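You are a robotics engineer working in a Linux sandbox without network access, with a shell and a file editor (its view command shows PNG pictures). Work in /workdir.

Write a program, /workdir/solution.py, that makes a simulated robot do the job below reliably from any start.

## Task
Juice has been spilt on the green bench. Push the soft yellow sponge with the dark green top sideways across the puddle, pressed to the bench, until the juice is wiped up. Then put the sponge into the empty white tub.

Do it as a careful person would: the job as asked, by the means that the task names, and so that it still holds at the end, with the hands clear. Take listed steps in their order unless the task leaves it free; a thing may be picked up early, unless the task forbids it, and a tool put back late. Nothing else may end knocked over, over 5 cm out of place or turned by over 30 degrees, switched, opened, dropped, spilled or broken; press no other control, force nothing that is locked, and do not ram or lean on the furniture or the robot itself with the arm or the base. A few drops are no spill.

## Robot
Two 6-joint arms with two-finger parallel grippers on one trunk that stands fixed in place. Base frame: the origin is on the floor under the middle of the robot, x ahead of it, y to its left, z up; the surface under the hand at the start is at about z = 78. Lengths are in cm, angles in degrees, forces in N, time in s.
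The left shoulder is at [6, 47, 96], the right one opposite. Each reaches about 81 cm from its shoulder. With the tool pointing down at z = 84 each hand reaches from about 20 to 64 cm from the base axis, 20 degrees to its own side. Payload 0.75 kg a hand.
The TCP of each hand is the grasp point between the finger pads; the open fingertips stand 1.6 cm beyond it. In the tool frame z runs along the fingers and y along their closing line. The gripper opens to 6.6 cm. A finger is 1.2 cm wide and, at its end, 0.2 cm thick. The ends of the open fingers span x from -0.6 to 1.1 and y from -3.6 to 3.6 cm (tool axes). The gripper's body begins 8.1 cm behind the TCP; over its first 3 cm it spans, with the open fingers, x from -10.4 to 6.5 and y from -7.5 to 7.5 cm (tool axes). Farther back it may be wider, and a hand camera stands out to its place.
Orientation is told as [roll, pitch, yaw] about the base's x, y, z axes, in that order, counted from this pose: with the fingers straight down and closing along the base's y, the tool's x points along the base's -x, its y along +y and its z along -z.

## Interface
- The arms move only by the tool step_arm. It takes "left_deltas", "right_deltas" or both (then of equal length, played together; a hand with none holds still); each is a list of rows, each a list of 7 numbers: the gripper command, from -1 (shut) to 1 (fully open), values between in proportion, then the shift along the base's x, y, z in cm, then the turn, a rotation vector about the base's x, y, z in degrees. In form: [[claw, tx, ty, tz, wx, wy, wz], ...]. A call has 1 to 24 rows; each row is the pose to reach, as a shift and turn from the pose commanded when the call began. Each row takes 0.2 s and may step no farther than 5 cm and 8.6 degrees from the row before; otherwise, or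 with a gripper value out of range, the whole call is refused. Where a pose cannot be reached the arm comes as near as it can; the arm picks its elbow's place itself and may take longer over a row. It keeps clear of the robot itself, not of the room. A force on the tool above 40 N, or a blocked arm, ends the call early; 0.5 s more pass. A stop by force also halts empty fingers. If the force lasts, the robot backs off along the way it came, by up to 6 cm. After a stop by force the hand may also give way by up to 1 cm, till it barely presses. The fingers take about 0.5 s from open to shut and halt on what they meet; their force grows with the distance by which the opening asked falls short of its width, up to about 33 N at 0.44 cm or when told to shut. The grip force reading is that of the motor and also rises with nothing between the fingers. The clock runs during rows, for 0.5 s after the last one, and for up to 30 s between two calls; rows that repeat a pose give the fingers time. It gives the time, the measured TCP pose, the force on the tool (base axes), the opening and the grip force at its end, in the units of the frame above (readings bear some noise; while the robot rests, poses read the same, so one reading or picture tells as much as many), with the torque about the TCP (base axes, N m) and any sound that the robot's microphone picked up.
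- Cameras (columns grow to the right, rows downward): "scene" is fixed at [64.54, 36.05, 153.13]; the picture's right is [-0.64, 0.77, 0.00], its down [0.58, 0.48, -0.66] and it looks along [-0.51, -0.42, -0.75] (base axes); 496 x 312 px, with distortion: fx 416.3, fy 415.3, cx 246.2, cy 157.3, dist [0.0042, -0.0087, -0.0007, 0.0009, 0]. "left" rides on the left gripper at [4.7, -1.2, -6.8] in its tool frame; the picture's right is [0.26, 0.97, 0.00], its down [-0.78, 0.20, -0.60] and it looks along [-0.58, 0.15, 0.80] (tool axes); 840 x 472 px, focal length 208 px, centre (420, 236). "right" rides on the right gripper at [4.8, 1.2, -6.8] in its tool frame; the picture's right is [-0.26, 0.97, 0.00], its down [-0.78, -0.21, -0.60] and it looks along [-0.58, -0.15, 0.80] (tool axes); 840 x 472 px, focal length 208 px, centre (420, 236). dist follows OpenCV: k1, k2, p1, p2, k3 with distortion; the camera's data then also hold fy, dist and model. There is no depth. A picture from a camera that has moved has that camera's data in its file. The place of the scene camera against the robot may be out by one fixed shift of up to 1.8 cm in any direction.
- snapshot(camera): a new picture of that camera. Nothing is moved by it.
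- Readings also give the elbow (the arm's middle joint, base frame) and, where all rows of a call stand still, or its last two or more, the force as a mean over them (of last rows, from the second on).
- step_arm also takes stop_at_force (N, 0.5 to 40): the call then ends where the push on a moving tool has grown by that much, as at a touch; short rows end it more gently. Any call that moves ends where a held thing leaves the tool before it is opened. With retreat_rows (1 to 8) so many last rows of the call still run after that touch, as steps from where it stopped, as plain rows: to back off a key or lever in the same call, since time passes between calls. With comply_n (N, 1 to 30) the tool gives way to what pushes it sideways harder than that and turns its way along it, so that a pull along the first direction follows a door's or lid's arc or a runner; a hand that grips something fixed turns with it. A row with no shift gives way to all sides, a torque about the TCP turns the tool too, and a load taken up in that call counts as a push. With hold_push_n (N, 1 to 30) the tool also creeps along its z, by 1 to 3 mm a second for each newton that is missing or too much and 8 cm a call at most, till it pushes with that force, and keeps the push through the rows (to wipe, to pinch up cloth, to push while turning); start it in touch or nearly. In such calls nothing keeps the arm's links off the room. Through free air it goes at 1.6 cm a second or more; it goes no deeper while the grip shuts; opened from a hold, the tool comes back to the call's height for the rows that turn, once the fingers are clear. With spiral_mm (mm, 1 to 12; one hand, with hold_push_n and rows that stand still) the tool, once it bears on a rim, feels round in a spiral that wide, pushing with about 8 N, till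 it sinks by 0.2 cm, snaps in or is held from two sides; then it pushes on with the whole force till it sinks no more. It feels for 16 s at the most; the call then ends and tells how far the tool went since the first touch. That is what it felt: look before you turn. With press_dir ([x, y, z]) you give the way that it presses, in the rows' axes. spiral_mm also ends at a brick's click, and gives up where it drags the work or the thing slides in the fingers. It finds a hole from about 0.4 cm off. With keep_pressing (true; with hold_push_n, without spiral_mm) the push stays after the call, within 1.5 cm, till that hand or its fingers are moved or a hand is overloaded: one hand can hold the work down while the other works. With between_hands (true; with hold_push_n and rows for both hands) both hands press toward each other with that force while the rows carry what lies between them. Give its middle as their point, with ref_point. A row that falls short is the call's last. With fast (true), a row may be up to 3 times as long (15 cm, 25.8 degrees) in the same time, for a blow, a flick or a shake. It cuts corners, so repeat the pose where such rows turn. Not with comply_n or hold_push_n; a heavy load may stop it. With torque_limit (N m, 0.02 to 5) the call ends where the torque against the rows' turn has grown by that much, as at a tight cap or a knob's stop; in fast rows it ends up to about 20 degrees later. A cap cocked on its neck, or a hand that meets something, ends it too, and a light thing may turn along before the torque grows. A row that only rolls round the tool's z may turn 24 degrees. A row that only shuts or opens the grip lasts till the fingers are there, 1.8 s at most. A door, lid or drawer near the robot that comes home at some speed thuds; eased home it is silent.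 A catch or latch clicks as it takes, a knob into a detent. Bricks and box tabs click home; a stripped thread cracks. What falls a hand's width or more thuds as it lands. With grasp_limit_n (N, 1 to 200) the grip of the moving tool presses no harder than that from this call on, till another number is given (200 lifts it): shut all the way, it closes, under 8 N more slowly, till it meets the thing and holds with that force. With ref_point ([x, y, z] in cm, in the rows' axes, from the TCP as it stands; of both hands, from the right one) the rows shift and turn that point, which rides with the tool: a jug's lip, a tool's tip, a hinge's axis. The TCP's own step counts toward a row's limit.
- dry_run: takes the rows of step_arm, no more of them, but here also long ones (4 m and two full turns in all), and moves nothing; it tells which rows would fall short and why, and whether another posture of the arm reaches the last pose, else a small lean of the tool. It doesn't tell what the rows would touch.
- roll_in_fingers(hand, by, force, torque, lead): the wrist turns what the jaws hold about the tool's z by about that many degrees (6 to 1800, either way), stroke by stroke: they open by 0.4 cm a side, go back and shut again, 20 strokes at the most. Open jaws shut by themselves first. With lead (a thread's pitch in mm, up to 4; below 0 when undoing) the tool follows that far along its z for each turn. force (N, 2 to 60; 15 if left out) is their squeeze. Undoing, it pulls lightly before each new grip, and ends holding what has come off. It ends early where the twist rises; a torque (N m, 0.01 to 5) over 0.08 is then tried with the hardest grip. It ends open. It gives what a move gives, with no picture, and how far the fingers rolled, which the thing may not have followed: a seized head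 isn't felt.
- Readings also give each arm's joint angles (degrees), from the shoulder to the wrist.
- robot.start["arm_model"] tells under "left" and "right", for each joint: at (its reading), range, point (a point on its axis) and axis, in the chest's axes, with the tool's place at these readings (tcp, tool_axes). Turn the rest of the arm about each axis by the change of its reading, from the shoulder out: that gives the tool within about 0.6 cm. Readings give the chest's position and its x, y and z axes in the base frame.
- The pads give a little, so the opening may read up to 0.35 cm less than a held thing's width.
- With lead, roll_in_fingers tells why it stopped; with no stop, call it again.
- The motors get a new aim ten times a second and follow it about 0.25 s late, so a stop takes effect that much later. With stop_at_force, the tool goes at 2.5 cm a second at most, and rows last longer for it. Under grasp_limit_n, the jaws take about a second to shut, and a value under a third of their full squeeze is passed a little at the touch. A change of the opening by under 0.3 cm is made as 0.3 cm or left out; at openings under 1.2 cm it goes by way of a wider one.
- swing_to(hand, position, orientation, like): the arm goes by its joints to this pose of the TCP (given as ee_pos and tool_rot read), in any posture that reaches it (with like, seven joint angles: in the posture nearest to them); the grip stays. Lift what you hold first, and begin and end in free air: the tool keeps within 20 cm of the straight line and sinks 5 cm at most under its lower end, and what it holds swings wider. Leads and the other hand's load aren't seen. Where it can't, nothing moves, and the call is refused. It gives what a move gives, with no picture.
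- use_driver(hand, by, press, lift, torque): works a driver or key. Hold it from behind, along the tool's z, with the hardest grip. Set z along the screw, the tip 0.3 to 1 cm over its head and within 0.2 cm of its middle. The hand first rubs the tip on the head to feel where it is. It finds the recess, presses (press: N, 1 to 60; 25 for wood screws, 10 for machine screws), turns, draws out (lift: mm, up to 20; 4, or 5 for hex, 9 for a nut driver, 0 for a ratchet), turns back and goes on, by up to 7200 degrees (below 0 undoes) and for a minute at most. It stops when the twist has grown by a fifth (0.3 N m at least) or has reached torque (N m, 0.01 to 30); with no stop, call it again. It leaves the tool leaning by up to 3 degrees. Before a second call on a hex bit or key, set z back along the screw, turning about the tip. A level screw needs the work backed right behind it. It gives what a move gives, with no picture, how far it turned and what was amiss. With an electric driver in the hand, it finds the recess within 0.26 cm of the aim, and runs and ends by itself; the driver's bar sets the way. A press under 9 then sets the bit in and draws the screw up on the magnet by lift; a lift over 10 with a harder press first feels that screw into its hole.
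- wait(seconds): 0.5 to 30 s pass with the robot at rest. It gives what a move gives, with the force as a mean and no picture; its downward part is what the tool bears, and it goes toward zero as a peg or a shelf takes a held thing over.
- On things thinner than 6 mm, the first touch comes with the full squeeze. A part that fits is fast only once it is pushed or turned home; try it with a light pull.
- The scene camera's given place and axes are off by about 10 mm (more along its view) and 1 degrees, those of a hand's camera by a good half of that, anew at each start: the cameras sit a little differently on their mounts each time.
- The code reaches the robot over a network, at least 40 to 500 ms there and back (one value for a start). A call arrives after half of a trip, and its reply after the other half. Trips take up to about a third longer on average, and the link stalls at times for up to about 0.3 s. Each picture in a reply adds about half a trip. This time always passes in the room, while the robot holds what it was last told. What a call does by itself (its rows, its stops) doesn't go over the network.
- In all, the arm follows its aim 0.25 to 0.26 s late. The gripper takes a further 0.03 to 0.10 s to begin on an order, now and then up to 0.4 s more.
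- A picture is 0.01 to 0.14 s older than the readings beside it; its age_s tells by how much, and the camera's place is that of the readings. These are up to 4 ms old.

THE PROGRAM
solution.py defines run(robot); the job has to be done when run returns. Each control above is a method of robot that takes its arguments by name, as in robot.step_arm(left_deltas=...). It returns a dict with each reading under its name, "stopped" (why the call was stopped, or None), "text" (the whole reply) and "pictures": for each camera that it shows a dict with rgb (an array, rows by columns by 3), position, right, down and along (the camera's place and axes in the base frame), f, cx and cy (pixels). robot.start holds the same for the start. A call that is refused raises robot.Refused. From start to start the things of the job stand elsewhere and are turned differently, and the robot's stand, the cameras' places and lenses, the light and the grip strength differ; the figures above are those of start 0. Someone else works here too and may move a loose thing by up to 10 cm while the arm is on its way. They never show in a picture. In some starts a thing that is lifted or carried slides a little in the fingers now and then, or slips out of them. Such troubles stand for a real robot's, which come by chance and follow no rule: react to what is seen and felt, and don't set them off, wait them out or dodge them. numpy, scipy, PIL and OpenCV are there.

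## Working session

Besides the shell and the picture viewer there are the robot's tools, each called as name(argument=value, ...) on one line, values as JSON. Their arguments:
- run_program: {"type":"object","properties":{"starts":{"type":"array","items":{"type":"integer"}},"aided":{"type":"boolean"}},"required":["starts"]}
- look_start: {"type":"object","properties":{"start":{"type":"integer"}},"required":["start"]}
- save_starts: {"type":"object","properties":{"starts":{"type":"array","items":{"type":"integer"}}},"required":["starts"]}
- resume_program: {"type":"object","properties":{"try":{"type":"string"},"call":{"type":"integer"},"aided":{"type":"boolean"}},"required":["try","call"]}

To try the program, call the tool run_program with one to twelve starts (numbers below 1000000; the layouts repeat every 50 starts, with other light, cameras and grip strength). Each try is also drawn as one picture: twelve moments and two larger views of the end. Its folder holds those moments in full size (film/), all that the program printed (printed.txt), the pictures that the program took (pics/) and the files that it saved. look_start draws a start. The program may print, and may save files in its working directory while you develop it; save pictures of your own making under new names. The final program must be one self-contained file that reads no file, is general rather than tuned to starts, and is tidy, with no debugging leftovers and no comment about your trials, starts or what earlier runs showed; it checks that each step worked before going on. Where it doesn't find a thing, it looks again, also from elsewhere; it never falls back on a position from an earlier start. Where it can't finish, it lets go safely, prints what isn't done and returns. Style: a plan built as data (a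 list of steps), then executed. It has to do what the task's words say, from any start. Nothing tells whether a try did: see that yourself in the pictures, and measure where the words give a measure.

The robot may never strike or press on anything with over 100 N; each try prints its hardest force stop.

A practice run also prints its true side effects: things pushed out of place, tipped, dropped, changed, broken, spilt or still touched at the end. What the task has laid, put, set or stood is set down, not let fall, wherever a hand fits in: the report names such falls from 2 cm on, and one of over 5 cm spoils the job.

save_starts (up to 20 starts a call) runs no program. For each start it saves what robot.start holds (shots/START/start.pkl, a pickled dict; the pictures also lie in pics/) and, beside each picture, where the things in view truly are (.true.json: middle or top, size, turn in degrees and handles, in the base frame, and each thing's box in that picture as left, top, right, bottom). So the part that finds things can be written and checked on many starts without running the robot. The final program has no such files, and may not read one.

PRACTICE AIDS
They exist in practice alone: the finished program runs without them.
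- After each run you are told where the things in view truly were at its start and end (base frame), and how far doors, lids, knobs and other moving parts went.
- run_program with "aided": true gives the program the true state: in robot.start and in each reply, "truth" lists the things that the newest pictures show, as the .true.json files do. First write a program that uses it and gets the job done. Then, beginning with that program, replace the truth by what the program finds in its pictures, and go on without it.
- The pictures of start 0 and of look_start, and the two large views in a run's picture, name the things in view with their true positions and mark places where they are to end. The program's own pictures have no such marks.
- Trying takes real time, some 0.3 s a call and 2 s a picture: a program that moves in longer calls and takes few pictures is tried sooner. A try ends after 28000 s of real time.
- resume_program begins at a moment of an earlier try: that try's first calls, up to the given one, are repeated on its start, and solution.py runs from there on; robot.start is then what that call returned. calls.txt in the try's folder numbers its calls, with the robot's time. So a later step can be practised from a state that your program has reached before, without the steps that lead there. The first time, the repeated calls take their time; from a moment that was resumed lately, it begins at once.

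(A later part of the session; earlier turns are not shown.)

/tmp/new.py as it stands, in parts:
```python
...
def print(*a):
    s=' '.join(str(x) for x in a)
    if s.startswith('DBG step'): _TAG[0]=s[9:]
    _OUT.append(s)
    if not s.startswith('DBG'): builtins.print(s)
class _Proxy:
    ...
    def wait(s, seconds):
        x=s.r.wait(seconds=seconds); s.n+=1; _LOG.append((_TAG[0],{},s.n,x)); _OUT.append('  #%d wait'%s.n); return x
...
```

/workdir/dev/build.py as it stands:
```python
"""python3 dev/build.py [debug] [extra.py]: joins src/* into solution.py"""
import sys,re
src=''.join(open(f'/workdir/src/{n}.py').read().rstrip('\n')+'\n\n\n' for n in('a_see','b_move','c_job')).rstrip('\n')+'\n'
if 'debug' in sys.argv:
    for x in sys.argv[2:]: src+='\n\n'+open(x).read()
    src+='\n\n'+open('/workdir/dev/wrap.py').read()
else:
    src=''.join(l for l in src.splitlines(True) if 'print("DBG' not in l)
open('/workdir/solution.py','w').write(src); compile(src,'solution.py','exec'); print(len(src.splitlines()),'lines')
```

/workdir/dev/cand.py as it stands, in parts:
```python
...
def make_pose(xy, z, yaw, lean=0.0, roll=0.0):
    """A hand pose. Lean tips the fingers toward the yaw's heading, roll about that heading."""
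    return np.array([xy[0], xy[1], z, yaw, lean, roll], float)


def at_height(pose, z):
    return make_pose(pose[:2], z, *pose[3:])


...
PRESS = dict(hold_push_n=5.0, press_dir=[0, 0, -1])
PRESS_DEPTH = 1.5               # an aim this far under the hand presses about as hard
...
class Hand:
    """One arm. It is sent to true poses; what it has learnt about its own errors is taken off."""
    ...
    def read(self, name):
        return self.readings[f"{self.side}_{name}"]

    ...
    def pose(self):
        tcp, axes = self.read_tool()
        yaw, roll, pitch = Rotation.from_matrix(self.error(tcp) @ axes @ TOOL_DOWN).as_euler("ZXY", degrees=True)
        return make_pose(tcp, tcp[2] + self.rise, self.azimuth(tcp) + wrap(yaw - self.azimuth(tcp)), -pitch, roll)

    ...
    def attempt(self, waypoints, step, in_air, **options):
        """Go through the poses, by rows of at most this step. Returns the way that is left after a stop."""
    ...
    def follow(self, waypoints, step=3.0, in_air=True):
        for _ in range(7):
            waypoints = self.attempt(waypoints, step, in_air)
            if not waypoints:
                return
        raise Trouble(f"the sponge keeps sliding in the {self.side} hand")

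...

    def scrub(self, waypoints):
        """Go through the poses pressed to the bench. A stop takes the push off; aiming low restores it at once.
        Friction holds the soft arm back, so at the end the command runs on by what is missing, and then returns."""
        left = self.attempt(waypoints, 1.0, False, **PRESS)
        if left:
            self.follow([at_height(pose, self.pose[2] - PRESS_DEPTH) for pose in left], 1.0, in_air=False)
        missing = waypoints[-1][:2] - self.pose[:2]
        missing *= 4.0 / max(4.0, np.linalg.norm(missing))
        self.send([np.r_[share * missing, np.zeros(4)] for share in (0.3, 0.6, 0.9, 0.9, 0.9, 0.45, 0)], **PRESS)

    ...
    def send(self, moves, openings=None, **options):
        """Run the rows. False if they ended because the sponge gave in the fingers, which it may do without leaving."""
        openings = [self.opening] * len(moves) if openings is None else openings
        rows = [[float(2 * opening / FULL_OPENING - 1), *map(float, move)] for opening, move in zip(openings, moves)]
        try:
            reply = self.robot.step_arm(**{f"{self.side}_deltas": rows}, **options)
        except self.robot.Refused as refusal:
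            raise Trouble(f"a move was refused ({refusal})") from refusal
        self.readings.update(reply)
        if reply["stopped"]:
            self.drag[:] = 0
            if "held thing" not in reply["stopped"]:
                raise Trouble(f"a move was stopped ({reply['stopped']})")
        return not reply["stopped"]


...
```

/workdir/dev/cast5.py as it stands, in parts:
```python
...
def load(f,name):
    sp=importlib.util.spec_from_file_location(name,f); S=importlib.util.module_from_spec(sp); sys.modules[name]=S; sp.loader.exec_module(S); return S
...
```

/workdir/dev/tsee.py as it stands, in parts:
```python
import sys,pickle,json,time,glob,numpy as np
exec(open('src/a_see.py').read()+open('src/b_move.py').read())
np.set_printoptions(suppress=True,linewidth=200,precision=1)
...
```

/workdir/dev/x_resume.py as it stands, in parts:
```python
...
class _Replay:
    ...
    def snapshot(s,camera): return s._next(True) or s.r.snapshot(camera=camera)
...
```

```bash
cd /workdir; cat > solution.py <<'E'
def run(robot):
    s = robot.start
    print("STOP", s.get("stopped"))
    print({k: s[k] for k in s if k.startswith("right_") and "elbow" not in k})
    robot.snapshot(camera="right")
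    r = robot.wait(seconds=1)
    print({k: r[k] for k in r if k.startswith("right_") and "elbow" not in k})
E
python3 - <<'E'
import re
for s in (2026,2038):
    t=open(f'/workdir/runs/056_start{s}/trace.txt').read(); a=t.index('DBG step wipe'); b=t.index('DBG step see which')
    print('\n'.join(l[:210] for l in t[a:b].split('\n') if 'snap' not in l and 'watch' not in l)); print(re.findall(r'DBG held_at[^\n]*',t)[0])
E
```

```text
DBG step wipe the juice up
  #33 t42.4 r n11 d[16.73  5.14 -0.89] -> [51.21, -2.97, 83.84] rot [-2.0, -15.6, 51.8] F [-22.3, -20.7, -0.6] w 3.91 g 6.0   
  #35 t44.3 r n4 d[-0.31 -0.12 -3.41] -> [51.08, -2.91, 81.34] rot [0.0, -16.5, 50.9] F [3.5, 4.8, 7.3] w 3.91 g 5.9   
  #36 t46.2 r n6 d[0. 0. 0.] -> [51.09, -2.94, 80.92] rot [0.0, -16.7, 50.8] F [-8.2, -7.4, 7.6] w 3.91 g 6.8 P  
DBG stroke [51.19 -3.06 39.51  6.34] 51.15793440909014 16.0
  #38 t50.6 r n16 d[-11.51   9.25  -0.01] -> [41.51, 5.18, 80.26] rot [-0.7, -17.1, 50.5] F [-7.2, -24.9, 8.7] w 3.95 g 8.2 P  
  #39 t52.7 r n7 d[-0.  0.  0.] -> [40.15, 6.08, 80.18] rot [-0.3, -17.1, 51.2] F [-9.7, -19.4, 9.2] w 3.95 g 7.5 P  
DBG stroke [41.18  8.42 52.86 -0.99] 51.15793440909014 24.0
  #41 t57.5 r n18 d[12.66 -7.04 -0.03] -> [50.77, 1.0, 80.25] rot [1.5, -24.2, 51.8] F [-23.5, -11.5, 8.9] w 3.95 g 8.6 P  
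  #42 t59.6 r n7 d[ 0. -0.  0.] -> [52.36, -0.46, 80.01] rot [0.8, -24.1, 51.1] F [17.5, 17.0, 11.7] w 3.95 g 8.5 P  
DBG stroke [49.9  -4.67 38.22  4.74] 51.15793440909014 16.0
  #44 t64.9 r n20 d[-14.09   5.15   0.07] -> [40.26, 3.2, 79.78] rot [-1.1, -16.4, 50.3] F [-4.8, -22.6, 9.9] w 3.95 g 8.6 P  
  #45 t67.0 r n7 d[-0.  0.  0.] -> [38.51, 4.65, 79.73] rot [-0.3, -16.2, 51.1] F [10.8, 18.1, 11.8] w 3.99 g 8.8 P  
  #46 t68.3 r n3 d[0.34 0.55 6.36] -> [38.2, 3.96, 81.95] rot [-0.5, -13.9, 51.0] F [-1.6, -0.6, -8.6] w 3.91 g 6.6   
  #47 t69.4 r n2 d[0.28 0.74 2.  ] -> [38.54, 4.69, 83.87] rot [-0.5, -16.2, 51.3] F [0.3, -0.4, -8.9] w 3.91 g 6.8   

DBG held_at [ 34.22  -8.57  80.93 118.73  16.18   0.27] [-0.03  0.21] 0.01624640641545145
DBG step wipe the juice up
  #33 t44.8 r n14 d[15.24 17.02 -0.92] -> [51.91, -3.45, 83.01] rot [0.3, -14.2, 50.3] F [-24.1, -23.8, 0.4] w 3.98 g 6.6   
  #35 t46.8 r n4 d[-0.51 -0.14 -2.96] -> [51.46, -3.46, 80.49] rot [0.6, -14.4, 50.4] F [8.9, 8.4, 5.7] w 3.99 g 7.6   
  #36 t48.8 r n6 d[0. 0. 0.] -> [51.59, -3.36, 80.2] rot [0.5, -15.0, 50.3] F [8.8, 6.6, 9.1] w 4.00 g 8.1 P  
DBG stroke [51.65 -3.54 40.06  5.98] 50.61755025513137 16.0
  #38 t53.6 r n17 d[-11.5    9.25  -0.  ] -> [41.69, 4.9, 79.98] rot [-0.8, -14.3, 50.1] F [-10.1, -28.2, 8.5] w 3.99 g 8.5 P  
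  #39 t55.8 r n7 d[-0.  0.  0.] -> [40.65, 5.77, 79.97] rot [-0.6, -14.4, 50.6] F [3.6, 2.7, 10.5] w 3.96 g 7.7 P  
DBG stroke [41.72  8.   53.31 -1.52] 50.61755025513137 24.0
  #41 t61.0 r n19 d[12.63 -7.2  -0.04] -> [51.01, 0.56, 79.68] rot [2.1, -22.0, 51.6] F [-25.8, -14.1, 10.7] w 3.99 g 8.0 P  
  #42 t63.2 r n7 d[ 0. -0.  0.] -> [53.09, -1.19, 79.61] rot [1.1, -22.2, 50.7] F [21.2, 18.1, 11.7] w 3.99 g 8.3 P  
DBG stroke [50.37 -5.1  38.78  4.42] 50.61755025513137 16.0
  #44 t68.7 r n20 d[-13.56   4.91   0.08] -> [41.16, 2.38, 79.66] rot [-1.2, -13.9, 49.9] F [-4.8, -25.2, 8.9] w 3.95 g 6.9 P  
  #45 t69.7 r n1 d[-0.72  0.59 -0.  ] -> [40.43, 3.03, 79.66] rot [-1.2, -13.9, 49.9] F [-6.3, -24.5, 8.7] w 3.96 g 7.6 P  
  #46 t71.9 r n7 d[-0.  0.  0.] -> [38.75, 4.46, 79.61] rot [-0.2, -14.0, 50.6] F [13.3, 20.3, 11.4] w 3.99 g 8.3 P  
  #47 t73.1 r n2 d[0.32 0.55 6.1 ] -> [38.35, 3.98, 81.47] rot [-0.5, -11.3, 50.4] F [-1.9, -3.3, -9.8] w 3.95 g 7.5   
  #48 t74.4 r n2 d[0.34 0.22 1.59] -> [38.61, 4.56, 83.33] rot [0.0, -13.8, 50.9] F [4.0, 7.1, -7.3] w 3.94 g 7.1   

DBG held_at [ 36.2  -20.61  80.68  48.96  15.89   0.06] [-0.26 -1.95] 0.14895831307439053
```

resume_program(try="055_start2026", call=42)

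```text
start 2026: the program ran to its end; ended at 58 s after 2 calls; force stops 1, the hardest at 40 N; side effects: sponge is still touched; picture: runs/057_start2026/film.png
truly, at the start (base frame, cm): sponge middle [32.7, -8.3, 79.6]; spare tub middle [34.9, 33.1, 80.7], turned 150.0 degrees; rubber stamp middle [54.0, -15.0, 81.9], turned -90.0 degrees; hinge lug middle [54.2, 26.0, 79.4], turned -39.0 degrees; hinge lug middle [54.8, 30.5, 79.2], turned 116.0 degrees; hinge lug middle [55.8, 31.1, 80.1], turned -62.0 degrees; hinge lug middle [55.7, 27.9, 79.2], turned 125.0 degrees; hinge lug middle [55.8, 25.7, 79.2], turned 178.0 degrees; hinge lug middle [54.7, 32.3, 78.6], turned -112.0 degrees; hinge lug middle [58.1, 27.4, 80.3], turned -43.0 degrees; hinge lug middle [57.9, 23.1, 79.2], turned -18.0 degrees; hinge lug middle [54.2, 35.0, 79.7], turned 165.0 degrees; hinge lug middle [58.4, 26.5, 79.4], turned 1.0 degrees; hinge lug middle [59.0, 22.7, 79.5], turned 93.0 degrees; hinge lug middle [56.0, 34.5, 80.0], turned 118.0 degrees; hinge lug middle [56.8, 30.2, 78.5], turned -178.0 degrees
truly, at the end (base frame, cm): sponge middle [41.1, 7.9, 79.6]; spare tub middle [34.9, 33.1, 80.7], turned 150.0 degrees; white paper scrap middle [59.5, 14.5, 78.1], its own corners [[63.5, 13.6, 78.0], [61.4, 18.1, 78.0], [55.5, 15.4, 78.0], [57.6, 10.9, 78.0]], 100% lying open; hinge lug middle [59.0, 22.7, 79.5], turned 93.0 degrees; hinge lug middle [57.9, 23.1, 79.2], turned -18.0 degrees; hinge lug middle [54.2, 26.0, 79.4], turned -39.0 degrees; hinge lug middle [55.8, 25.7, 79.2], turned 178.0 degrees; hinge lug middle [60.6, 22.3, 79.7], turned 99.0 degrees; hinge lug middle [59.0, 23.1, 79.8], turned 178.0 degrees; hinge lug middle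 [55.7, 27.9, 79.2], turned 125.0 degrees; rubber stamp middle [54.0, -15.0, 81.9], turned -90.0 degrees; hinge lug middle [58.4, 26.5, 79.4], turned 1.0 degrees; hinge lug middle [59.7, 24.7, 79.8], turned 20.0 degrees; hinge lug middle [58.1, 27.4, 80.3], turned -43.0 degrees; hinge lug middle [62.2, 23.5, 78.5], turned 28.0 degrees; hinge lug middle [54.8, 30.5, 79.2], turned 116.0 degrees
truly, parts that move: ink pad lid turns from 0 (shut) to 180 (open) degrees: 180 at the start, 180 to 180 on the way, 180 at the end
STOP stopped in row 4 (right hand): the force on the tool passed its limit at 40 N (the readings are from after the stop); the commanded pose is now the measured one
{'right_ee_pos': [40.36, 6.98, 79.79], 'right_tool_rot': [-0.3, -19.2, 51.7], 'right_force': [-3.4, -4.2, -0.5], 'right_wrist_torque': [0.45, -0.11, 0.02], 'right_grip_width': 3.91, 'right_gripper_force': 7.8, 'right_joint angles': [58.3, 58.0, 0.0, 47.8, -3.0, 55.2, 7.9]}
{'right_ee_pos': [40.35, 6.94, 79.83], 'right_tool_rot': [-0.4, -19.1, 51.8], 'right_force': [-1.1, -1.7, -0.7], 'right_mean force': [-1.23, -2.63, 0.22], 'right_wrist_torque': [0.41, -0.12, -0.01], 'right_grip_width': 3.91, 'right_gripper_force': 8.0, 'right_joint angles': [58.3, 58.0, 0.0, 47.8, -3.1, 55.4, 7.9]}
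```

resume_program(try="055_start2038", call=41)

```text
start 2038: the program ran to its end; ended at 59 s after 2 calls; force stops 1, the hardest at 40 N; side effects: sponge is still touched; picture: runs/058_start2038/film.png
truly, at the start (base frame, cm): sponge middle [36.0, -18.6, 79.6]; spare tub middle [32.3, 26.1, 80.7], turned -3.0 degrees; hinge lug middle [55.8, 25.7, 79.2], turned 178.0 degrees; hinge lug middle [57.9, 23.1, 79.2], turned -18.0 degrees; hinge lug middle [59.0, 22.7, 79.5], turned 93.0 degrees; hinge lug middle [58.1, 27.4, 80.3], turned -43.0 degrees; hinge lug middle [58.4, 26.5, 79.4], turned 1.0 degrees; hinge lug middle [59.0, 23.1, 79.8], turned 178.0 degrees; hinge lug middle [56.8, 30.2, 78.5], turned -178.0 degrees; hinge lug middle [59.7, 24.7, 79.8], turned 20.0 degrees; turquoise parts tub middle [59.7, 30.8, 81.7], turned 82.0 degrees; hinge lug middle [60.6, 22.3, 79.7], turned 99.0 degrees; hinge lug middle [58.9, 27.6, 78.6], turned 169.0 degrees; white paper scrap middle [59.5, 14.5, 78.1], its own corners [[63.5, 13.6, 78.0], [61.4, 18.1, 78.0], [55.5, 15.4, 78.0], [57.6, 10.9, 78.0]], 100% lying open; hinge lug middle [58.8, 29.7, 79.6], turned -165.0 degrees; hinge lug middle [58.4, 30.8, 79.2], turned -86.0 degrees
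truly, at the end (base frame, cm): sponge middle [42.0, 8.6, 79.6]; spare tub middle [32.3, 26.1, 80.7], turned -3.0 degrees; white paper scrap middle [59.5, 14.5, 78.1], its own corners [[63.5, 13.6, 78.0], [61.4, 18.1, 78.0], [55.5, 15.4, 78.0], [57.6, 10.9, 78.0]], 100% lying open; hinge lug middle [59.0, 22.7, 79.5], turned 93.0 degrees; hinge lug middle [57.9, 23.1, 79.2], turned -18.0 degrees; hinge lug middle [55.8, 25.7, 79.2], turned 178.0 degrees; hinge lug middle [60.6, 22.3, 79.7], turned 99.0 degrees; hinge lug middle [59.0, 23.1, 79.8], turned 178.0 degrees; hinge lug middle [58.4, 26.5, 79.4], turned 1.0 degrees; hinge lug middle [59.7, 24.7, 79.8], turned 20.0 degrees; rubber stamp middle [54.0, -15.0, 81.9], turned -90.0 degrees; hinge lug middle [62.2, 23.5, 78.5], turned 28.0 degrees; hinge lug middle [58.1, 27.4, 80.3], turned -43.0 degrees; hinge lug middle [63.1, 21.8, 78.6], turned 111.0 degrees; hinge lug middle [58.9, 27.6, 78.6], turned 169.0 degrees; hinge lug middle [63.3, 23.0, 79.4], turned 173.0 degrees
truly, parts that move: ink pad lid turns from 0 (shut) to 180 (open) degrees: 180 at the start, 180 to 180 on the way, 180 at the end
STOP stopped in row 4 (right hand): the force on the tool passed its limit at 40 N (the readings are from after the stop); the commanded pose is now the measured one
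{'right_ee_pos': [41.35, 6.82, 79.58], 'right_tool_rot': [0.4, -18.2, 50.6], 'right_force': [-6.6, -10.0, -1.2], 'right_wrist_torque': [0.26, -0.3, -0.03], 'right_grip_width': 3.98, 'right_gripper_force': 7.5, 'right_joint angles': [57.2, 60.4, 0.0, 43.3, -2.0, 58.3, 7.3]}
{'right_ee_pos': [41.34, 6.76, 79.64], 'right_tool_rot': [0.4, -18.0, 50.7], 'right_force': [-4.6, -7.1, 0.1], 'right_mean force': [-5.43, -7.79, 0.24], 'right_wrist_torque': [0.23, -0.28, 0.03], 'right_grip_width': 3.98, 'right_gripper_force': 7.4, 'right_joint angles': [57.2, 60.4, 0.0, 43.2, -1.9, 58.6, 7.2]}
```

```bash
cd /workdir; python3 - <<'E'
s=open('src/b_move.py').read()
old=s[s.index('    def scrub(self, waypoints):'):s.index('        missing = waypoints[-1][:2] - self.pose[:2]')]
new='''    def scrub(self, waypoints):
        """Go through the poses pressed to the bench. A stop takes the push off; aiming low restores it at once.
        Friction holds the soft arm back, so at the end the command runs on by what is missing, and then returns."""
        if self.attempt(waypoints, 1.0, False, **PRESS):
            low = self.pose[2] - PRESS_DEPTH
            self.follow([at_height(self.pose, low), at_height(waypoints[-1], low)], 1.0, in_air=False)
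'''
s=s.replace(old,new)
s=s.replace('''        """Run the rows. False if they ended because the sponge gave in the fingers, which it may do without leaving."""
''','''        """Run the rows. False after a stop that may be harmless: the sponge can give in the fingers without leaving,
        and at long reach the joints' friction can add up with a push to the force limit."""
''')
s=s.replace('''            if "held thing" not in reply["stopped"]:''','''            if "held thing" not in reply["stopped"] and options != PRESS:''')
open('src/b_move.py','w').write(s)
E
python3 dev/build.py; cp solution.py dev/cand.py; awk 'length>120' solution.py; cat dev/mkresume.py | head -30
cat > dev/mkstuck.py <<'E'
import sys,pickle,numpy as np
n=sys.argv[1]; st=pickle.load(open(f'/workdir/runs/056_start{n}/log.pkl','rb'))[0][3]
P={'2026':([-0.03,0.21],0.016,[52.86,-0.99],[49.9,-4.67,38.22,4.74],51.16),'2038':([-0.26,-1.95],0.15,[53.31,-1.52],[50.37,-5.1,38.78,4.42],50.6)}[n]
s=open('/workdir/dev/cand.py').read()+f'''

def run(robot):
    P={P!r}
    robot.start.update({{"arm_model": {st["arm_model"]!r}, "chest position": {list(st["chest position"])!r}}})
    robot.start["pictures"]=robot.snapshot(camera="right")["pictures"]
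    step=robot.step_arm
    class R:
        start=robot.start; Refused=robot.Refused; snapshot=staticmethod(robot.snapshot)
        @staticmethod
        def step_arm(**k):
            r=step(**k); print(len(k["right_deltas"]),r["right_ee_pos"],r["right_force"],r["stopped"]); return r
    h=Hand(R,"right",dict(robot.start)); h.tilt,h.rise,h.opening=np.array(P[0]),P[1],3.8
    real=h.attempt
    def first(*a,**k):
        h.attempt=real; return [1]
    h.attempt=first
    h.scrub([make_pose(P[2],h.pose[2],P[4],24)])
    h.scrub([make_pose(P[3][:2],h.pose[2],P[4],16),make_pose(P[3][2:],h.pose[2],P[4],16)])
    print(h.holds)
'''
open('/workdir/solution.py','w').write(s)
E
python3 dev/mkstuck.py 2026
```

```text
1148 lines
"""mkresume.py RUN CALL 'python overrides' [badentry]: a build that replays RUN's log up to CALL, then goes on live"""
import sys,subprocess
run,call,over=sys.argv[1],int(sys.argv[2]),sys.argv[3]
extra=open('/workdir/dev/x_badentry.py').read() if 'badentry' in sys.argv else ''
extra+=f'''
{over}
_inner=run
class _Replay:
    def __init__(s,r):
        import pickle
        s.r=r; s.L=pickle.load(open('/workdir/runs/{run}/log.pkl','rb')); s.start=s.L[0][3]; s.Refused=r.Refused; s.n=0
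    def _next(s,snap):
        s.n+=1
        if s.n>{call}: return None
        x=dict(s.L[s.n][3]); assert (s.L[s.n][1] is None)==snap,('diverged',s.n)
        if snap: x['pictures']={{c:dict(p,rgb=cv2.imdecode(p['rgb'],1)) for c,p in x['pictures'].items()}}
        if s.n=={call}: print('DBG LIVE')
        return x
    def snapshot(s,camera): return s._next(True) or s.r.snapshot(camera=camera)
    def step_arm(s,**k): return s._next(False) or s.r.step_arm(**k)
def run(robot): _inner(_Replay(robot))
'''
open('/workdir/dev/x_resume.py','w').write(extra)
subprocess.run(['python3','/workdir/dev/build.py','debug','/workdir/dev/x_resume.py'])
```

resume_program(try="055_start2026", call=42)

```text
start 2026: the program ran to its end; ended at 74 s after 7 calls; force stops 1, the hardest at 40 N; side effects: sponge is still touched; picture: runs/059_start2026/film.png
truly, at the start (base frame, cm): sponge middle [32.7, -8.3, 79.6]; spare tub middle [34.9, 33.1, 80.7], turned 150.0 degrees; rubber stamp middle [54.0, -15.0, 81.9], turned -90.0 degrees; hinge lug middle [54.2, 26.0, 79.4], turned -39.0 degrees; hinge lug middle [54.8, 30.5, 79.2], turned 116.0 degrees; hinge lug middle [55.8, 31.1, 80.1], turned -62.0 degrees; hinge lug middle [55.7, 27.9, 79.2], turned 125.0 degrees; hinge lug middle [55.8, 25.7, 79.2], turned 178.0 degrees; hinge lug middle [54.7, 32.3, 78.6], turned -112.0 degrees; hinge lug middle [58.1, 27.4, 80.3], turned -43.0 degrees; hinge lug middle [57.9, 23.1, 79.2], turned -18.0 degrees; hinge lug middle [54.2, 35.0, 79.7], turned 165.0 degrees; hinge lug middle [58.4, 26.5, 79.4], turned 1.0 degrees; hinge lug middle [59.0, 22.7, 79.5], turned 93.0 degrees; hinge lug middle [56.0, 34.5, 80.0], turned 118.0 degrees; hinge lug middle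 [56.8, 30.2, 78.5], turned -178.0 degrees
truly, at the end (base frame, cm): sponge middle [40.2, 5.6, 79.6]; spare tub middle [34.9, 33.1, 80.7], turned 150.0 degrees; white paper scrap middle [59.5, 14.5, 78.1], its own corners [[63.5, 13.6, 78.0], [61.4, 18.1, 78.0], [55.5, 15.4, 78.0], [57.6, 10.9, 78.0]], 100% lying open; rubber stamp middle [54.0, -15.0, 81.9], turned -90.0 degrees; hinge lug middle [59.0, 22.7, 79.5], turned 93.0 degrees; hinge lug middle [54.2, 26.0, 79.4], turned -39.0 degrees; hinge lug middle [60.6, 22.3, 79.7], turned 99.0 degrees; hinge lug middle [59.0, 23.1, 79.8], turned 178.0 degrees; hinge lug middle [55.7, 27.9, 79.2], turned 125.0 degrees; hinge lug middle [58.4, 26.5, 79.4], turned 1.0 degrees; hinge lug middle [59.7, 24.7, 79.8], turned 20.0 degrees; hinge lug middle [62.2, 23.5, 78.5], turned 28.0 degrees; hinge lug middle [58.1, 27.4, 80.3], turned -43.0 degrees; hinge lug middle [63.1, 21.8, 78.6], turned 111.0 degrees; hinge lug middle [54.8, 30.5, 79.2], turned 116.0 degrees; hinge lug middle [55.8, 31.1, 80.1], turned -62.0 degrees
truly, parts that move: ink pad lid turns from 0 (shut) to 180 (open) degrees: 180 at the start, 180 to 180 on the way, 180 at the end
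17 [52.03, 0.34, 79.92] [-17.3, -9.4, 6.9] None
7 [52.46, 0.06, 79.92] [-23.5, -18.1, 9.1] None
20 [49.06, -3.51, 79.96] [-1.0, 1.1, 2.2] stopped in row 13 (right hand): the held thing left the tool; the commanded pose is now the measured one
16 [46.54, -1.05, 79.97] [-9.8, -12.3, -0.2] stopped in row 9 (right hand): the held thing left the tool; the commanded pose is now the measured one
12 [39.63, 4.33, 79.86] [-8.0, -21.9, 6.4] None
7 [39.28, 4.65, 79.78] [-9.8, -21.7, 7.9] None
True
```

```bash
cd /workdir; python3 dev/mkstuck.py 2038
```

```text
(no output)
```

resume_program(try="055_start2038", call=41)

```text
start 2038: the program ran to its end; ended at 73 s after 6 calls; force stops 1, the hardest at 40 N; side effects: sponge is still touched; picture: runs/060_start2038/film.png
truly, at the start (base frame, cm): sponge middle [36.0, -18.6, 79.6]; spare tub middle [32.3, 26.1, 80.7], turned -3.0 degrees; hinge lug middle [55.8, 25.7, 79.2], turned 178.0 degrees; hinge lug middle [57.9, 23.1, 79.2], turned -18.0 degrees; hinge lug middle [59.0, 22.7, 79.5], turned 93.0 degrees; hinge lug middle [58.1, 27.4, 80.3], turned -43.0 degrees; hinge lug middle [58.4, 26.5, 79.4], turned 1.0 degrees; hinge lug middle [59.0, 23.1, 79.8], turned 178.0 degrees; hinge lug middle [56.8, 30.2, 78.5], turned -178.0 degrees; hinge lug middle [59.7, 24.7, 79.8], turned 20.0 degrees; turquoise parts tub middle [59.7, 30.8, 81.7], turned 82.0 degrees; hinge lug middle [60.6, 22.3, 79.7], turned 99.0 degrees; hinge lug middle [58.9, 27.6, 78.6], turned 169.0 degrees; white paper scrap middle [59.5, 14.5, 78.1], its own corners [[63.5, 13.6, 78.0], [61.4, 18.1, 78.0], [55.5, 15.4, 78.0], [57.6, 10.9, 78.0]], 100% lying open; hinge lug middle [58.8, 29.7, 79.6], turned -165.0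 degrees; hinge lug middle [58.4, 30.8, 79.2], turned -86.0 degrees
truly, at the end (base frame, cm): sponge middle [39.9, 6.4, 79.6]; spare tub middle [32.3, 26.1, 80.7], turned -3.0 degrees; white paper scrap middle [59.5, 14.5, 78.1], its own corners [[63.5, 13.6, 78.0], [61.4, 18.1, 78.0], [55.5, 15.4, 78.0], [57.6, 10.9, 78.0]], 100% lying open; rubber stamp middle [54.0, -15.0, 81.9], turned -90.0 degrees; hinge lug middle [59.0, 22.7, 79.5], turned 93.0 degrees; hinge lug middle [60.6, 22.3, 79.7], turned 99.0 degrees; hinge lug middle [59.0, 23.1, 79.8], turned 178.0 degrees; hinge lug middle [59.7, 24.7, 79.8], turned 20.0 degrees; hinge lug middle [62.2, 23.5, 78.5], turned 28.0 degrees; hinge lug middle [63.1, 21.8, 78.6], turned 111.0 degrees; hinge lug middle [58.9, 27.6, 78.6], turned 169.0 degrees; hinge lug middle [63.3, 23.0, 79.4], turned 173.0 degrees; white paper scrap middle [67.8, 17.8, 78.1], its own corners [[70.4, 15.8, 78.0], [68.6, 21.0, 78.0], [65.2, 19.8, 78.0], [67.0, 14.6, 78.0]], 100% lying open; hinge lug middle [58.8, 29.7, 79.6], turned -165.0 degrees; hinge lug middle [63.1, 25.2, 79.4], turned 167.0 degrees; hinge lug middle [63.8, 27.2, 79.4], turned -37.0 degrees
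truly, parts that move: ink pad lid turns from 0 (shut) to 180 (open) degrees: 180 at the start, 180 to 180 on the way, 180 at the end
17 [52.21, -0.29, 79.63] [-16.7, -10.2, 7.1] None
7 [53.08, -1.01, 79.64] [-21.4, -18.7, 10.8] None
20 [49.03, -3.32, 79.71] [-11.5, -8.9, -0.3] stopped in row 14 (right hand): the held thing left the tool; the commanded pose is now the measured one
15 [40.46, 3.56, 79.72] [0.9, -4.9, 7.8] None
7 [39.22, 4.57, 79.61] [-10.0, -14.3, 8.4] None
True
```

```bash
cd /workdir; python3 dev/build.py; cmp solution.py dev/cand.py
```

```text
1148 lines
```

```bash
cd /workdir && python3 dev/build.py && cp solution.py dev/keep/v9_clean.py && rm -rf dev/keep/src_v9 && cp -r src dev/keep/src_v9 && wc -l solution.py && awk 'length>120' solution.py | wc -l && grep -n "DBG\|open(\|imwrite\|pickle\|truth" solution.py | head
```

```text
1148 lines
1148 solution.py
0
```

```bash
cd /workdir && sed -n 1,420p solution.py
```

```text
"""Wipe the spilt juice up with the sponge, then put the sponge into the white tub.

The right hand takes the sponge, wipes, and sets it down. Once the bench is seen to be dry, the hand
that reaches the tub takes the sponge there. Lengths are in cm, angles in degrees.
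"""
from dataclasses import dataclass

import cv2
import numpy as np
from scipy.ndimage import distance_transform_edt, map_coordinates
from scipy.optimize import least_squares
from scipy.spatial.transform import Rotation

BENCH_Z = 78.0
CELL = 0.5                      # raster over the part of the bench that the arms can work on
GRID = np.stack(np.meshgrid(np.arange(12, 72, CELL), np.arange(-56, 56, CELL), indexing="ij"), -1)

FINGER_TIP = 1.6                # how far the fingertips stand beyond the TCP
FULL_OPENING = 6.6
TOOL_DOWN = np.diag([-1.0, 1.0, -1.0])
PALE_TINT = np.array([0.97, 1.0, 0.97])     # of white things that stand on the green bench


class Trouble(Exception):
    """A step did not work."""


class OutOfReach(Trouble):
    """The hand cannot get to the sponge."""


# ---------------------------------------------------------------- geometry

def unit(vector):
    return vector / np.linalg.norm(vector)


def heading(yaw):
    return np.array([np.cos(np.radians(yaw)), np.sin(np.radians(yaw))])


def bearing(vector):
    return np.degrees(np.arctan2(vector[1], vector[0]))


def wrap(angle, period=360.0):
    return (angle + period / 2) % period - period / 2


def turn(rotation_vector):
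    return Rotation.from_rotvec(rotation_vector, degrees=True).as_matrix()


def turn_between(first, second):
    return Rotation.from_matrix(second @ first.T).as_rotvec(degrees=True)


def make_pose(xy, z, yaw, lean=0.0, roll=0.0):
    """A hand pose. Lean tips the fingers toward the yaw's heading, roll about that heading."""
    return np.array([xy[0], xy[1], z, yaw, lean, roll], float)


def at_height(pose, z):
    return make_pose(pose[:2], z, *pose[3:])


def frame(yaw):
    """The directions along and across this heading."""
    return np.array([heading(yaw), heading(yaw + 90)])


def shifted(pose, along, across=0.0):
    return make_pose(pose[:2] + np.array([along, across]) @ frame(pose[3]), *pose[2:])


def tool_axes(pose):
    return Rotation.from_euler("ZXY", [pose[3], pose[5], -pose[4]], degrees=True).as_matrix() @ TOOL_DOWN


def tip_pose(xy, height, yaw, lean, roll=0.0, finger=0):
    """The pose that puts a fingertip (-1 or 1), or the point between them (0), at this height over the bench."""
    pose = make_pose(xy, BENCH_Z + height, yaw, lean, roll)
    pose[:3] -= tool_axes(pose) @ [0, finger * FULL_OPENING / 2, FINGER_TIP]
    return pose


def cell_values(raster, points):
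    """The values of a raster on GRID at bench points."""
    index = (np.asarray(points) - GRID[0, 0]) / CELL
    return map_coordinates(raster, [index[..., 0], index[..., 1]], order=1)


@dataclass(frozen=True)
class Shape:
    """A thing whose outline from above is a rounded rectangle."""
    name: str
    length: float
    width: float
    corner: float
    top: float                  # height of the outline over the bench
    skirt: float                # how far the outline's colour reaches down the sides
    band: float                 # and how far inward

    def distance(self, points, xy, yaw):
        """Signed distance of points from the outline, below 0 inside."""
        over = np.abs((points - xy) @ frame(yaw).T) - [self.length / 2 - self.corner, self.width / 2 - self.corner]
        return np.linalg.norm(over.clip(0), axis=-1) + over.max(-1).clip(None, 0) - self.corner


SPONGE = Shape("sponge", 9.4, 6.4, 0.8, 3.2, 0.2, 3.3)
UPTURNED = Shape("upturned sponge", 9.4, 6.4, 0.8, 3.2, 2.3, 3.3)
TUB = Shape("white tub", 16.6, 12.55, 2.6, 5.45, 0.6, 1.7)


@dataclass
class Sighting:
    """Where a thing was seen, and what its outline tells about the hand that saw it."""
    shape: Shape
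    xy: np.ndarray
    yaw: float
    coverage: float             # share of the outline that was seen
    tilt: np.ndarray
    rise: float

    @property
    def whole(self):
        return self.coverage > 0.55

    def agrees(self, other, distance, angle=90):
        return np.linalg.norm(self.xy - other.xy) <= distance and abs(wrap(self.yaw - other.yaw, 180)) <= angle


# ---------------------------------------------------------------- seeing

def grow(mask, pixels):
    return cv2.dilate(np.uint8(mask), np.ones((2 * pixels + 1,) * 2, np.uint8)) > 0


def without_specks(mask):
    return cv2.morphologyEx(np.uint8(mask), cv2.MORPH_OPEN, np.ones((3, 3), np.uint8)) > 0


def contours(mask):
    return [c[:, 0] for c in cv2.findContours(np.uint8(mask), cv2.RETR_EXTERNAL, cv2.CHAIN_APPROX_NONE)[0]]


def smoothed(rgb):
    return cv2.GaussianBlur(np.float32(rgb) / 255, (0, 0), 0.8)


def white_balance(rgb):
    """The gains that take a camera's colour cast off, told by the palest things in a wide view of the room."""
    colours = smoothed(rgb).reshape(-1, 3)
    colours = colours[colours.max(1) < 0.97]
    palest = colours[colours.min(1) >= np.percentile(colours.min(1), 95)]
    return np.float32(PALE_TINT / np.median(palest / palest[:, 1:2], 0))


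class View:
    """One picture, sorted into colours that are judged against the bench's own."""

    def __init__(self, picture, hand=None):
        self.hand = hand
        self.focal = np.array([picture["f"], picture.get("fy", picture["f"])])
        self.centre = np.array([picture["cx"], picture["cy"]])
        self.position = np.array(picture["position"], float)
        self.axes = np.array([picture["right"], picture["down"], picture["along"]]).T
        if hand:
            self.tcp, self.tool = hand.read_tool()
        colours = smoothed(picture["rgb"]) * (hand.gains if hand else white_balance(picture["rgb"]))
        hue, self.saturation, self.value = cv2.split(cv2.cvtColor(colours, cv2.COLOR_RGB2HSV))
        teal = (hue > 150) & (hue < 185) & (self.saturation > 0.4) & (self.value > 0.15)
        bench_hue, bench_value = (np.median(hue[teal]), np.median(self.value[teal])) if teal.any() else (172, 0.4)
        light = self.value / bench_value
        coloured = self.saturation * light > 0.12
        self.robot = ~coloured & (light < 1.1)
        self.black = ~coloured & (light < 0.62)
        self.bench = coloured & (hue > bench_hue - 19) & (hue < bench_hue + 14) & (light < 1.9)
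        self.green = without_specks(coloured & (hue > bench_hue - 54) & (hue <= bench_hue - 19))
        self.yellow = coloured & (hue >= 43) & (hue < 75) & (self.saturation > 0.3)
        self.orange = (hue > 15) & (hue < 43) & (self.saturation > 0.25) & (light > 0.6)
        self.floor = coloured & (hue >= 75) & (hue <= bench_hue - 54)
        self.white = (self.saturation < np.where(self.floor | self.green, 0.15, 0.27)) & (light > 1.2) & ~self.bench

    def camera(self, tilt=None, rise=None):
        """The camera's true place and axes, given the errors of the hand that carries it."""
        if not self.hand:
            return self.position, self.axes
        error = self.hand.error(self.tcp, tilt)
        arm = self.position + self.tool @ self.hand.mount - self.tcp
        return self.tcp + [0, 0, self.hand.rise if rise is None else rise] + error @ arm, error @ self.axes

    def on_plane(self, pixels, height, tilt=None, rise=None):
        """Where the pixels' rays meet the plane at this height over the bench, and how far off."""
        position, axes = self.camera(tilt, rise)
        rays = np.c_[(pixels - self.centre) / self.focal, np.ones(len(pixels))] @ axes.T
        depth = (BENCH_Z + height - position[2]) / np.minimum(rays[:, 2], -1e-3)
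        return position[:2] + depth[:, None] * rays[:, :2], depth

    def from_above(self, mask, height=0.0):
        """A mask redrawn on GRID, as if all of it lay at this height over the bench."""
        position, axes = self.camera()
        local = (np.dstack([GRID, np.full(GRID.shape[:2], BENCH_Z + height)]) - position) @ axes
        pixels = np.float32(self.centre + self.focal * local[..., :2] / np.maximum(local[..., 2:], 1e-3))
        pixels[local[..., 2] < 1] = -9
        return cv2.remap(np.float32(mask), pixels.clip(-9, 9999), None, cv2.INTER_LINEAR)

    def area(self, mask, height, zone):
        """The cm² of a mask that lie, at this height, within a zone of GRID."""
        return self.from_above(mask, height)[zone].sum() * CELL ** 2

    def find(self, shape):
        """The tub, or the sponge whichever side up."""
        return self.outline(shape) or (self.outline(UPTURNED) if shape is SPONGE else None)

    def outline(self, shape, expected=None):
        """A shape is matched roughly from above, unless its place and yaw are given, and then fitted."""
        body, beside = {SPONGE: (self.green, self.bench | self.yellow | self.white),
                        UPTURNED: (without_specks(self.yellow), self.bench | self.green | self.white),
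                        TUB: (self.white, self.bench)}[shape]
        camera, _ = self.camera()
        steep = np.linalg.norm(GRID - camera[:2], axis=-1) < 2.3 * (camera[2] - BENCH_Z - shape.top)
        evidence = self.from_above(body, shape.top) - self.from_above(beside & ~body, shape.top)
        rough = expected or self.match(evidence * steep, shape)
        if rough is None or not body.any():
            return None
        behind = beside if shape is SPONGE else beside | self.floor
        usable = grow(without_specks(behind & ~body), 3) & ~grow(without_specks(self.black), 3)
        usable[:2] = usable[-2:] = usable[:, :2] = usable[:, -2:] = False
        edge = np.concatenate(contours(body))
        return self.fit(edge[usable[edge[:, 1], edge[:, 0]]], shape, *rough)

    @staticmethod
    def match(evidence, shape):
        """The place and yaw at which the evidence is for the thing inside its outline, against it around."""
        span = int(np.hypot(shape.length, shape.width) / 2 / CELL) + 4
        offsets = CELL * (np.indices((2 * span + 1,) * 2).transpose(1, 2, 0) - span)
        best, rough = 0.2, None
        for yaw in range(0, 180, 9):
            distance = shape.distance(offsets, np.zeros(2), yaw)
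            inside, around = (distance < -0.2) & (distance > -shape.band), (distance > 0.4) & (distance < 2.0)
            scores = []
            for zone, sign in ((inside, 1), (around, -1)):
                vote = sign * evidence
                scores.append(cv2.filter2D(np.where(vote > 0, vote, 2 * vote), -1, np.float32(zone / zone.sum()),
                                           borderType=cv2.BORDER_CONSTANT))
            score = np.minimum((scores[0] + scores[1]) / 2, 2 * np.minimum(*scores))
            if score.max() > best:
                best, rough = score.max(), (GRID.reshape(-1, 2)[score.argmax()], float(yaw))
        return rough

    def fit(self, edge, shape, xy, yaw):
        """Fit the outline to edge pixels; its known size also tells the hand's tilt and height."""
        known = np.r_[self.hand.tilt, self.hand.rise] if self.hand else np.zeros(3)
        doubt = self.hand.doubt if self.hand else np.ones(3)

        def misses(guess, pixels):
            layers = []
            for height in (shape.top, shape.top - shape.skirt):
                points, depth = self.on_plane(pixels, height, guess[3:5], guess[5])
                layers.append(shape.distance(points, guess[:2], guess[2]) * self.focal[0] / depth)
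            return np.minimum(*layers) + 0.5

        def cost(guess, pixels, scale):
            miss = misses(guess, pixels)
            tempered = np.sign(miss) * scale * np.sqrt(np.log1p((miss / scale) ** 2))
            return np.r_[tempered * np.sqrt(60 / len(pixels)), (guess[3:] - known) / doubt]

        guess = np.r_[xy, yaw, known]
        for gate, scale in ((1.5, 4.0), (0.6, 1.2)):
            points, _ = self.on_plane(edge, shape.top, guess[3:5], guess[5])
            near = edge[np.abs(shape.distance(points, guess[:2], guess[2])) < gate]
            if len(near) < 25:
                return None
            guess = least_squares(cost, guess, args=(near[::1 + len(near) // 250], scale), max_nfev=25).x
        points, _ = self.on_plane(near[np.abs(misses(guess, near)) < 2], shape.top, guess[3:5], guess[5])
        sectors = 10 * np.unique(wrap(bearing((points - guess[:2]).T) - guess[2]) // 10) + 5
        on_ends = np.abs(wrap(sectors, 180)) < 40
        if len(sectors) < 12 or min(on_ends.sum(), (~on_ends).sum()) < 3:   # it takes an end and a side to place it
            return None
        return Sighting(shape, guess[:2], guess[2], len(sectors) / 36, guess[3:5], guess[5])

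    def juice(self):
        """The orange patches on the bench, largest first."""
        patches = []
        for contour in contours(cv2.morphologyEx(np.uint8(self.orange), cv2.MORPH_CLOSE, np.ones((5, 5), np.uint8))):
            outline, _ = self.on_plane(contour, 0.1)
            if len(contour) < 6 or (outline < GRID[0, 0]).any() or (outline > GRID[-1, -1]).any():
                continue
            filled = cv2.fillPoly(np.zeros(self.orange.shape, np.uint8), [contour], 1)
            core = (cv2.erode(filled, np.ones((3, 3), np.uint8)) > 0) & (self.saturation > 0.4)
            low, middle, high = np.percentile(self.value[core], [10, 50, 90]) if core.any() else (0, 1, 1)
            hidden = grow(filled, 3) & self.black
            whole = not hidden.any() and not (filled[[0, -1]].any() or filled[:, [0, -1]].any())
            patches.append(Patch(outline, cv2.contourArea(np.float32(outline)), high - low < 0.27 * middle, whole))
        return sorted(patches, key=lambda patch: -patch.area)

    def puddle(self):
        return next((patch for patch in self.juice() if patch.smooth and patch.area > 5), None)

    def mount_shift(self):
        """How far the camera sits from its given place, told by the open fingertips, or None."""
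        corners = np.array([[0.6, side * FULL_OPENING / 2, FINGER_TIP] for side in (-1, 1)])

        def project(points, shift):
            local = ((np.asarray(points) - shift) @ self.tool.T + self.tcp - self.position) @ self.axes
            return self.centre + self.focal * local[:, :2] / local[:, 2:]

        seen = []
        for corner in corners:
            rim = [0.3, 0.7 * np.sign(corner[1]), -1]
            tip, on_end, on_rim = project([corner, corner - [1, 0, 0], corner + rim], np.zeros(3))
            end, rim = unit(on_end - tip), unit(on_rim - tip)
            window = cv2.circle(np.zeros(self.black.shape, np.uint8), tuple(int(c) for c in tip), 60, 1, -1)
            blobs = contours(without_specks(window & self.black))
            if not blobs:
                return None
            finger = max(blobs, key=cv2.contourArea)
            tip = finger[np.argmin(finger @ (end + rim))]
            lines = [self.dark_edge(tip, end, -rim, np.arange(2, 12)), self.dark_edge(tip, rim, -end, np.arange(4, 26))]
            seen.append(np.linalg.lstsq(*map(np.array, zip(*lines)), rcond=None)[0])
        result = least_squares(lambda shift: (project(corners, shift) - seen).ravel(), np.zeros(3))
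        return result.x if np.abs(result.fun).max() < 2 and np.abs(result.x).max() < 2 else None

    def dark_edge(self, start, along, outward, steps):
        """The line (normal, offset) at which a finger's edge gives way to the lighter background."""
        across = np.arange(-6, 6.1, 0.5)
        for _ in range(2):
            normal = np.array([-along[1], along[0]])
            normal *= np.sign(normal @ outward)
            samples = start + steps[:, None, None] * along + across[None, :, None] * normal
            rising = np.diff(map_coordinates(self.value, [samples[..., 1], samples[..., 0]], order=1))
            weight = (rising - 0.6 * rising.max(1, keepdims=True)).clip(0) + 1e-9
            offsets = weight @ (across[1:] - 0.25) / weight.sum(1)
            slope, offset = np.polyfit(steps, offsets, 1) if len(steps) > 15 else (0, np.median(offsets))
            start, along = start + offset * normal, unit(along + slope * normal)
        return normal, normal @ start


@dataclass
class Patch:
    """An orange patch on the bench."""
    outline: np.ndarray
    area: float
    smooth: bool                # evenly lit, as a liquid is and wood is not
    whole: bool                 # not cut by the picture's border or a finger

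    @property
    def xy(self):
        return (self.outline.min(0) + self.outline.max(0)) / 2


# ---------------------------------------------------------------- moving

JOINTS = [0, 1, 3, 4, 5, 6]     # the readings' third joint is fixed
SLACK = np.array([0.15, 0.8, 0.45, 0.3, 0.3, 0.2])   # how far friction keeps each joint behind its aim
WRIST_LENGTH = 20.0
WRIST_REACH = 58.0              # from the shoulder, with the elbow still bent
CAMERA_PLACE = np.array([4.8, 0.0, -6.8])
LEANS = np.arange(0.0, 39.0, 2.0)
LOOK_Z = BENCH_Z + 20
TRAVEL_Z = BENCH_Z + 12         # the open fingers pass over the things on the bench
MOST_ROWS = 20
PRESS = dict(hold_push_n=5.0, press_dir=[0, 0, -1])
PRESS_DEPTH = 1.5               # an aim this far under the hand presses about as hard
FIRST_DOUBT, LATER_DOUBT = np.array([4.0, 4.0, 0.6]), np.array([1.5, 1.5, 0.3])   # of a hand's tilt and height


class Hand:
    """One arm. It is sent to true poses; what it has learnt about its own errors is taken off."""

    def __init__(self, robot, side, readings):
        self.robot, self.side, self.readings = robot, side, readings
        model, chest = robot.start["arm_model"][side], np.array(robot.start["chest position"])
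        self.model_angles = np.array(model["at"])[JOINTS]
        self.model_points = np.array(model["point"])[JOINTS] + chest
        self.model_axes = np.array(model["axis"])[JOINTS]
        self.model_tool = np.array(model["tcp"]) + chest, np.array(model["tool_axes"]).T
        self.shoulder = self.model_points[1]
        self.opening = FULL_OPENING
        self.drag = np.zeros(6)                 # the side, -1 to 1, on which each joint's slack is taken up
        self.mount, self.mount_shifts = np.zeros(3), []
        self.tilt, self.rise, self.doubt = np.zeros(2), 0.0, FIRST_DOUBT
        self.gains = white_balance(robot.start["pictures"][side]["rgb"])
        self.view(robot.start["pictures"][side])

    def read(self, name):
        return self.readings[f"{self.side}_{name}"]

    def read_tool(self):
        axes = Rotation.from_euler("xyz", self.read("tool_rot"), degrees=True).as_matrix() @ TOOL_DOWN
        return np.array(self.read("ee_pos")), axes

    def azimuth(self, point):
        return bearing(point[:2] - self.shoulder[:2])

    def error(self, point, tilt=None):
        """The turn from the read to the true tool. It goes round with the arm."""
        tilt, azimuth = self.tilt if tilt is None else tilt, self.azimuth(point)
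        return turn(np.r_[tilt[0] * heading(azimuth) + tilt[1] * heading(azimuth + 90), 0])

    @property
    def pose(self):
        tcp, axes = self.read_tool()
        yaw, roll, pitch = Rotation.from_matrix(self.error(tcp) @ axes @ TOOL_DOWN).as_euler("ZXY", degrees=True)
        return make_pose(tcp, tcp[2] + self.rise, self.azimuth(tcp) + wrap(yaw - self.azimuth(tcp)), -pitch, roll)

    @property
    def holds(self):
        return self.opening < FULL_OPENING and self.read("gripper_force") > 1.0

    def reaches(self, pose, spare=0.0):
        lean, roll = heading(pose[4]), heading(pose[5])
        fingers = np.r_[lean[1] * heading(pose[3]) + lean[0] * roll[1] * heading(pose[3] + 90), -lean[0] * roll[0]]
        wrist = pose[:3] - WRIST_LENGTH * fingers
        return np.linalg.norm(wrist - self.shoulder) < WRIST_REACH - spare

    def pose_along(self, xy, z, yaw, leans=LEANS, spare=0.0):
        """The most upright pose within reach that heads outward along the line of this yaw, or None."""
        yaw = self.azimuth(xy) + wrap(yaw - self.azimuth(xy), 180)
```

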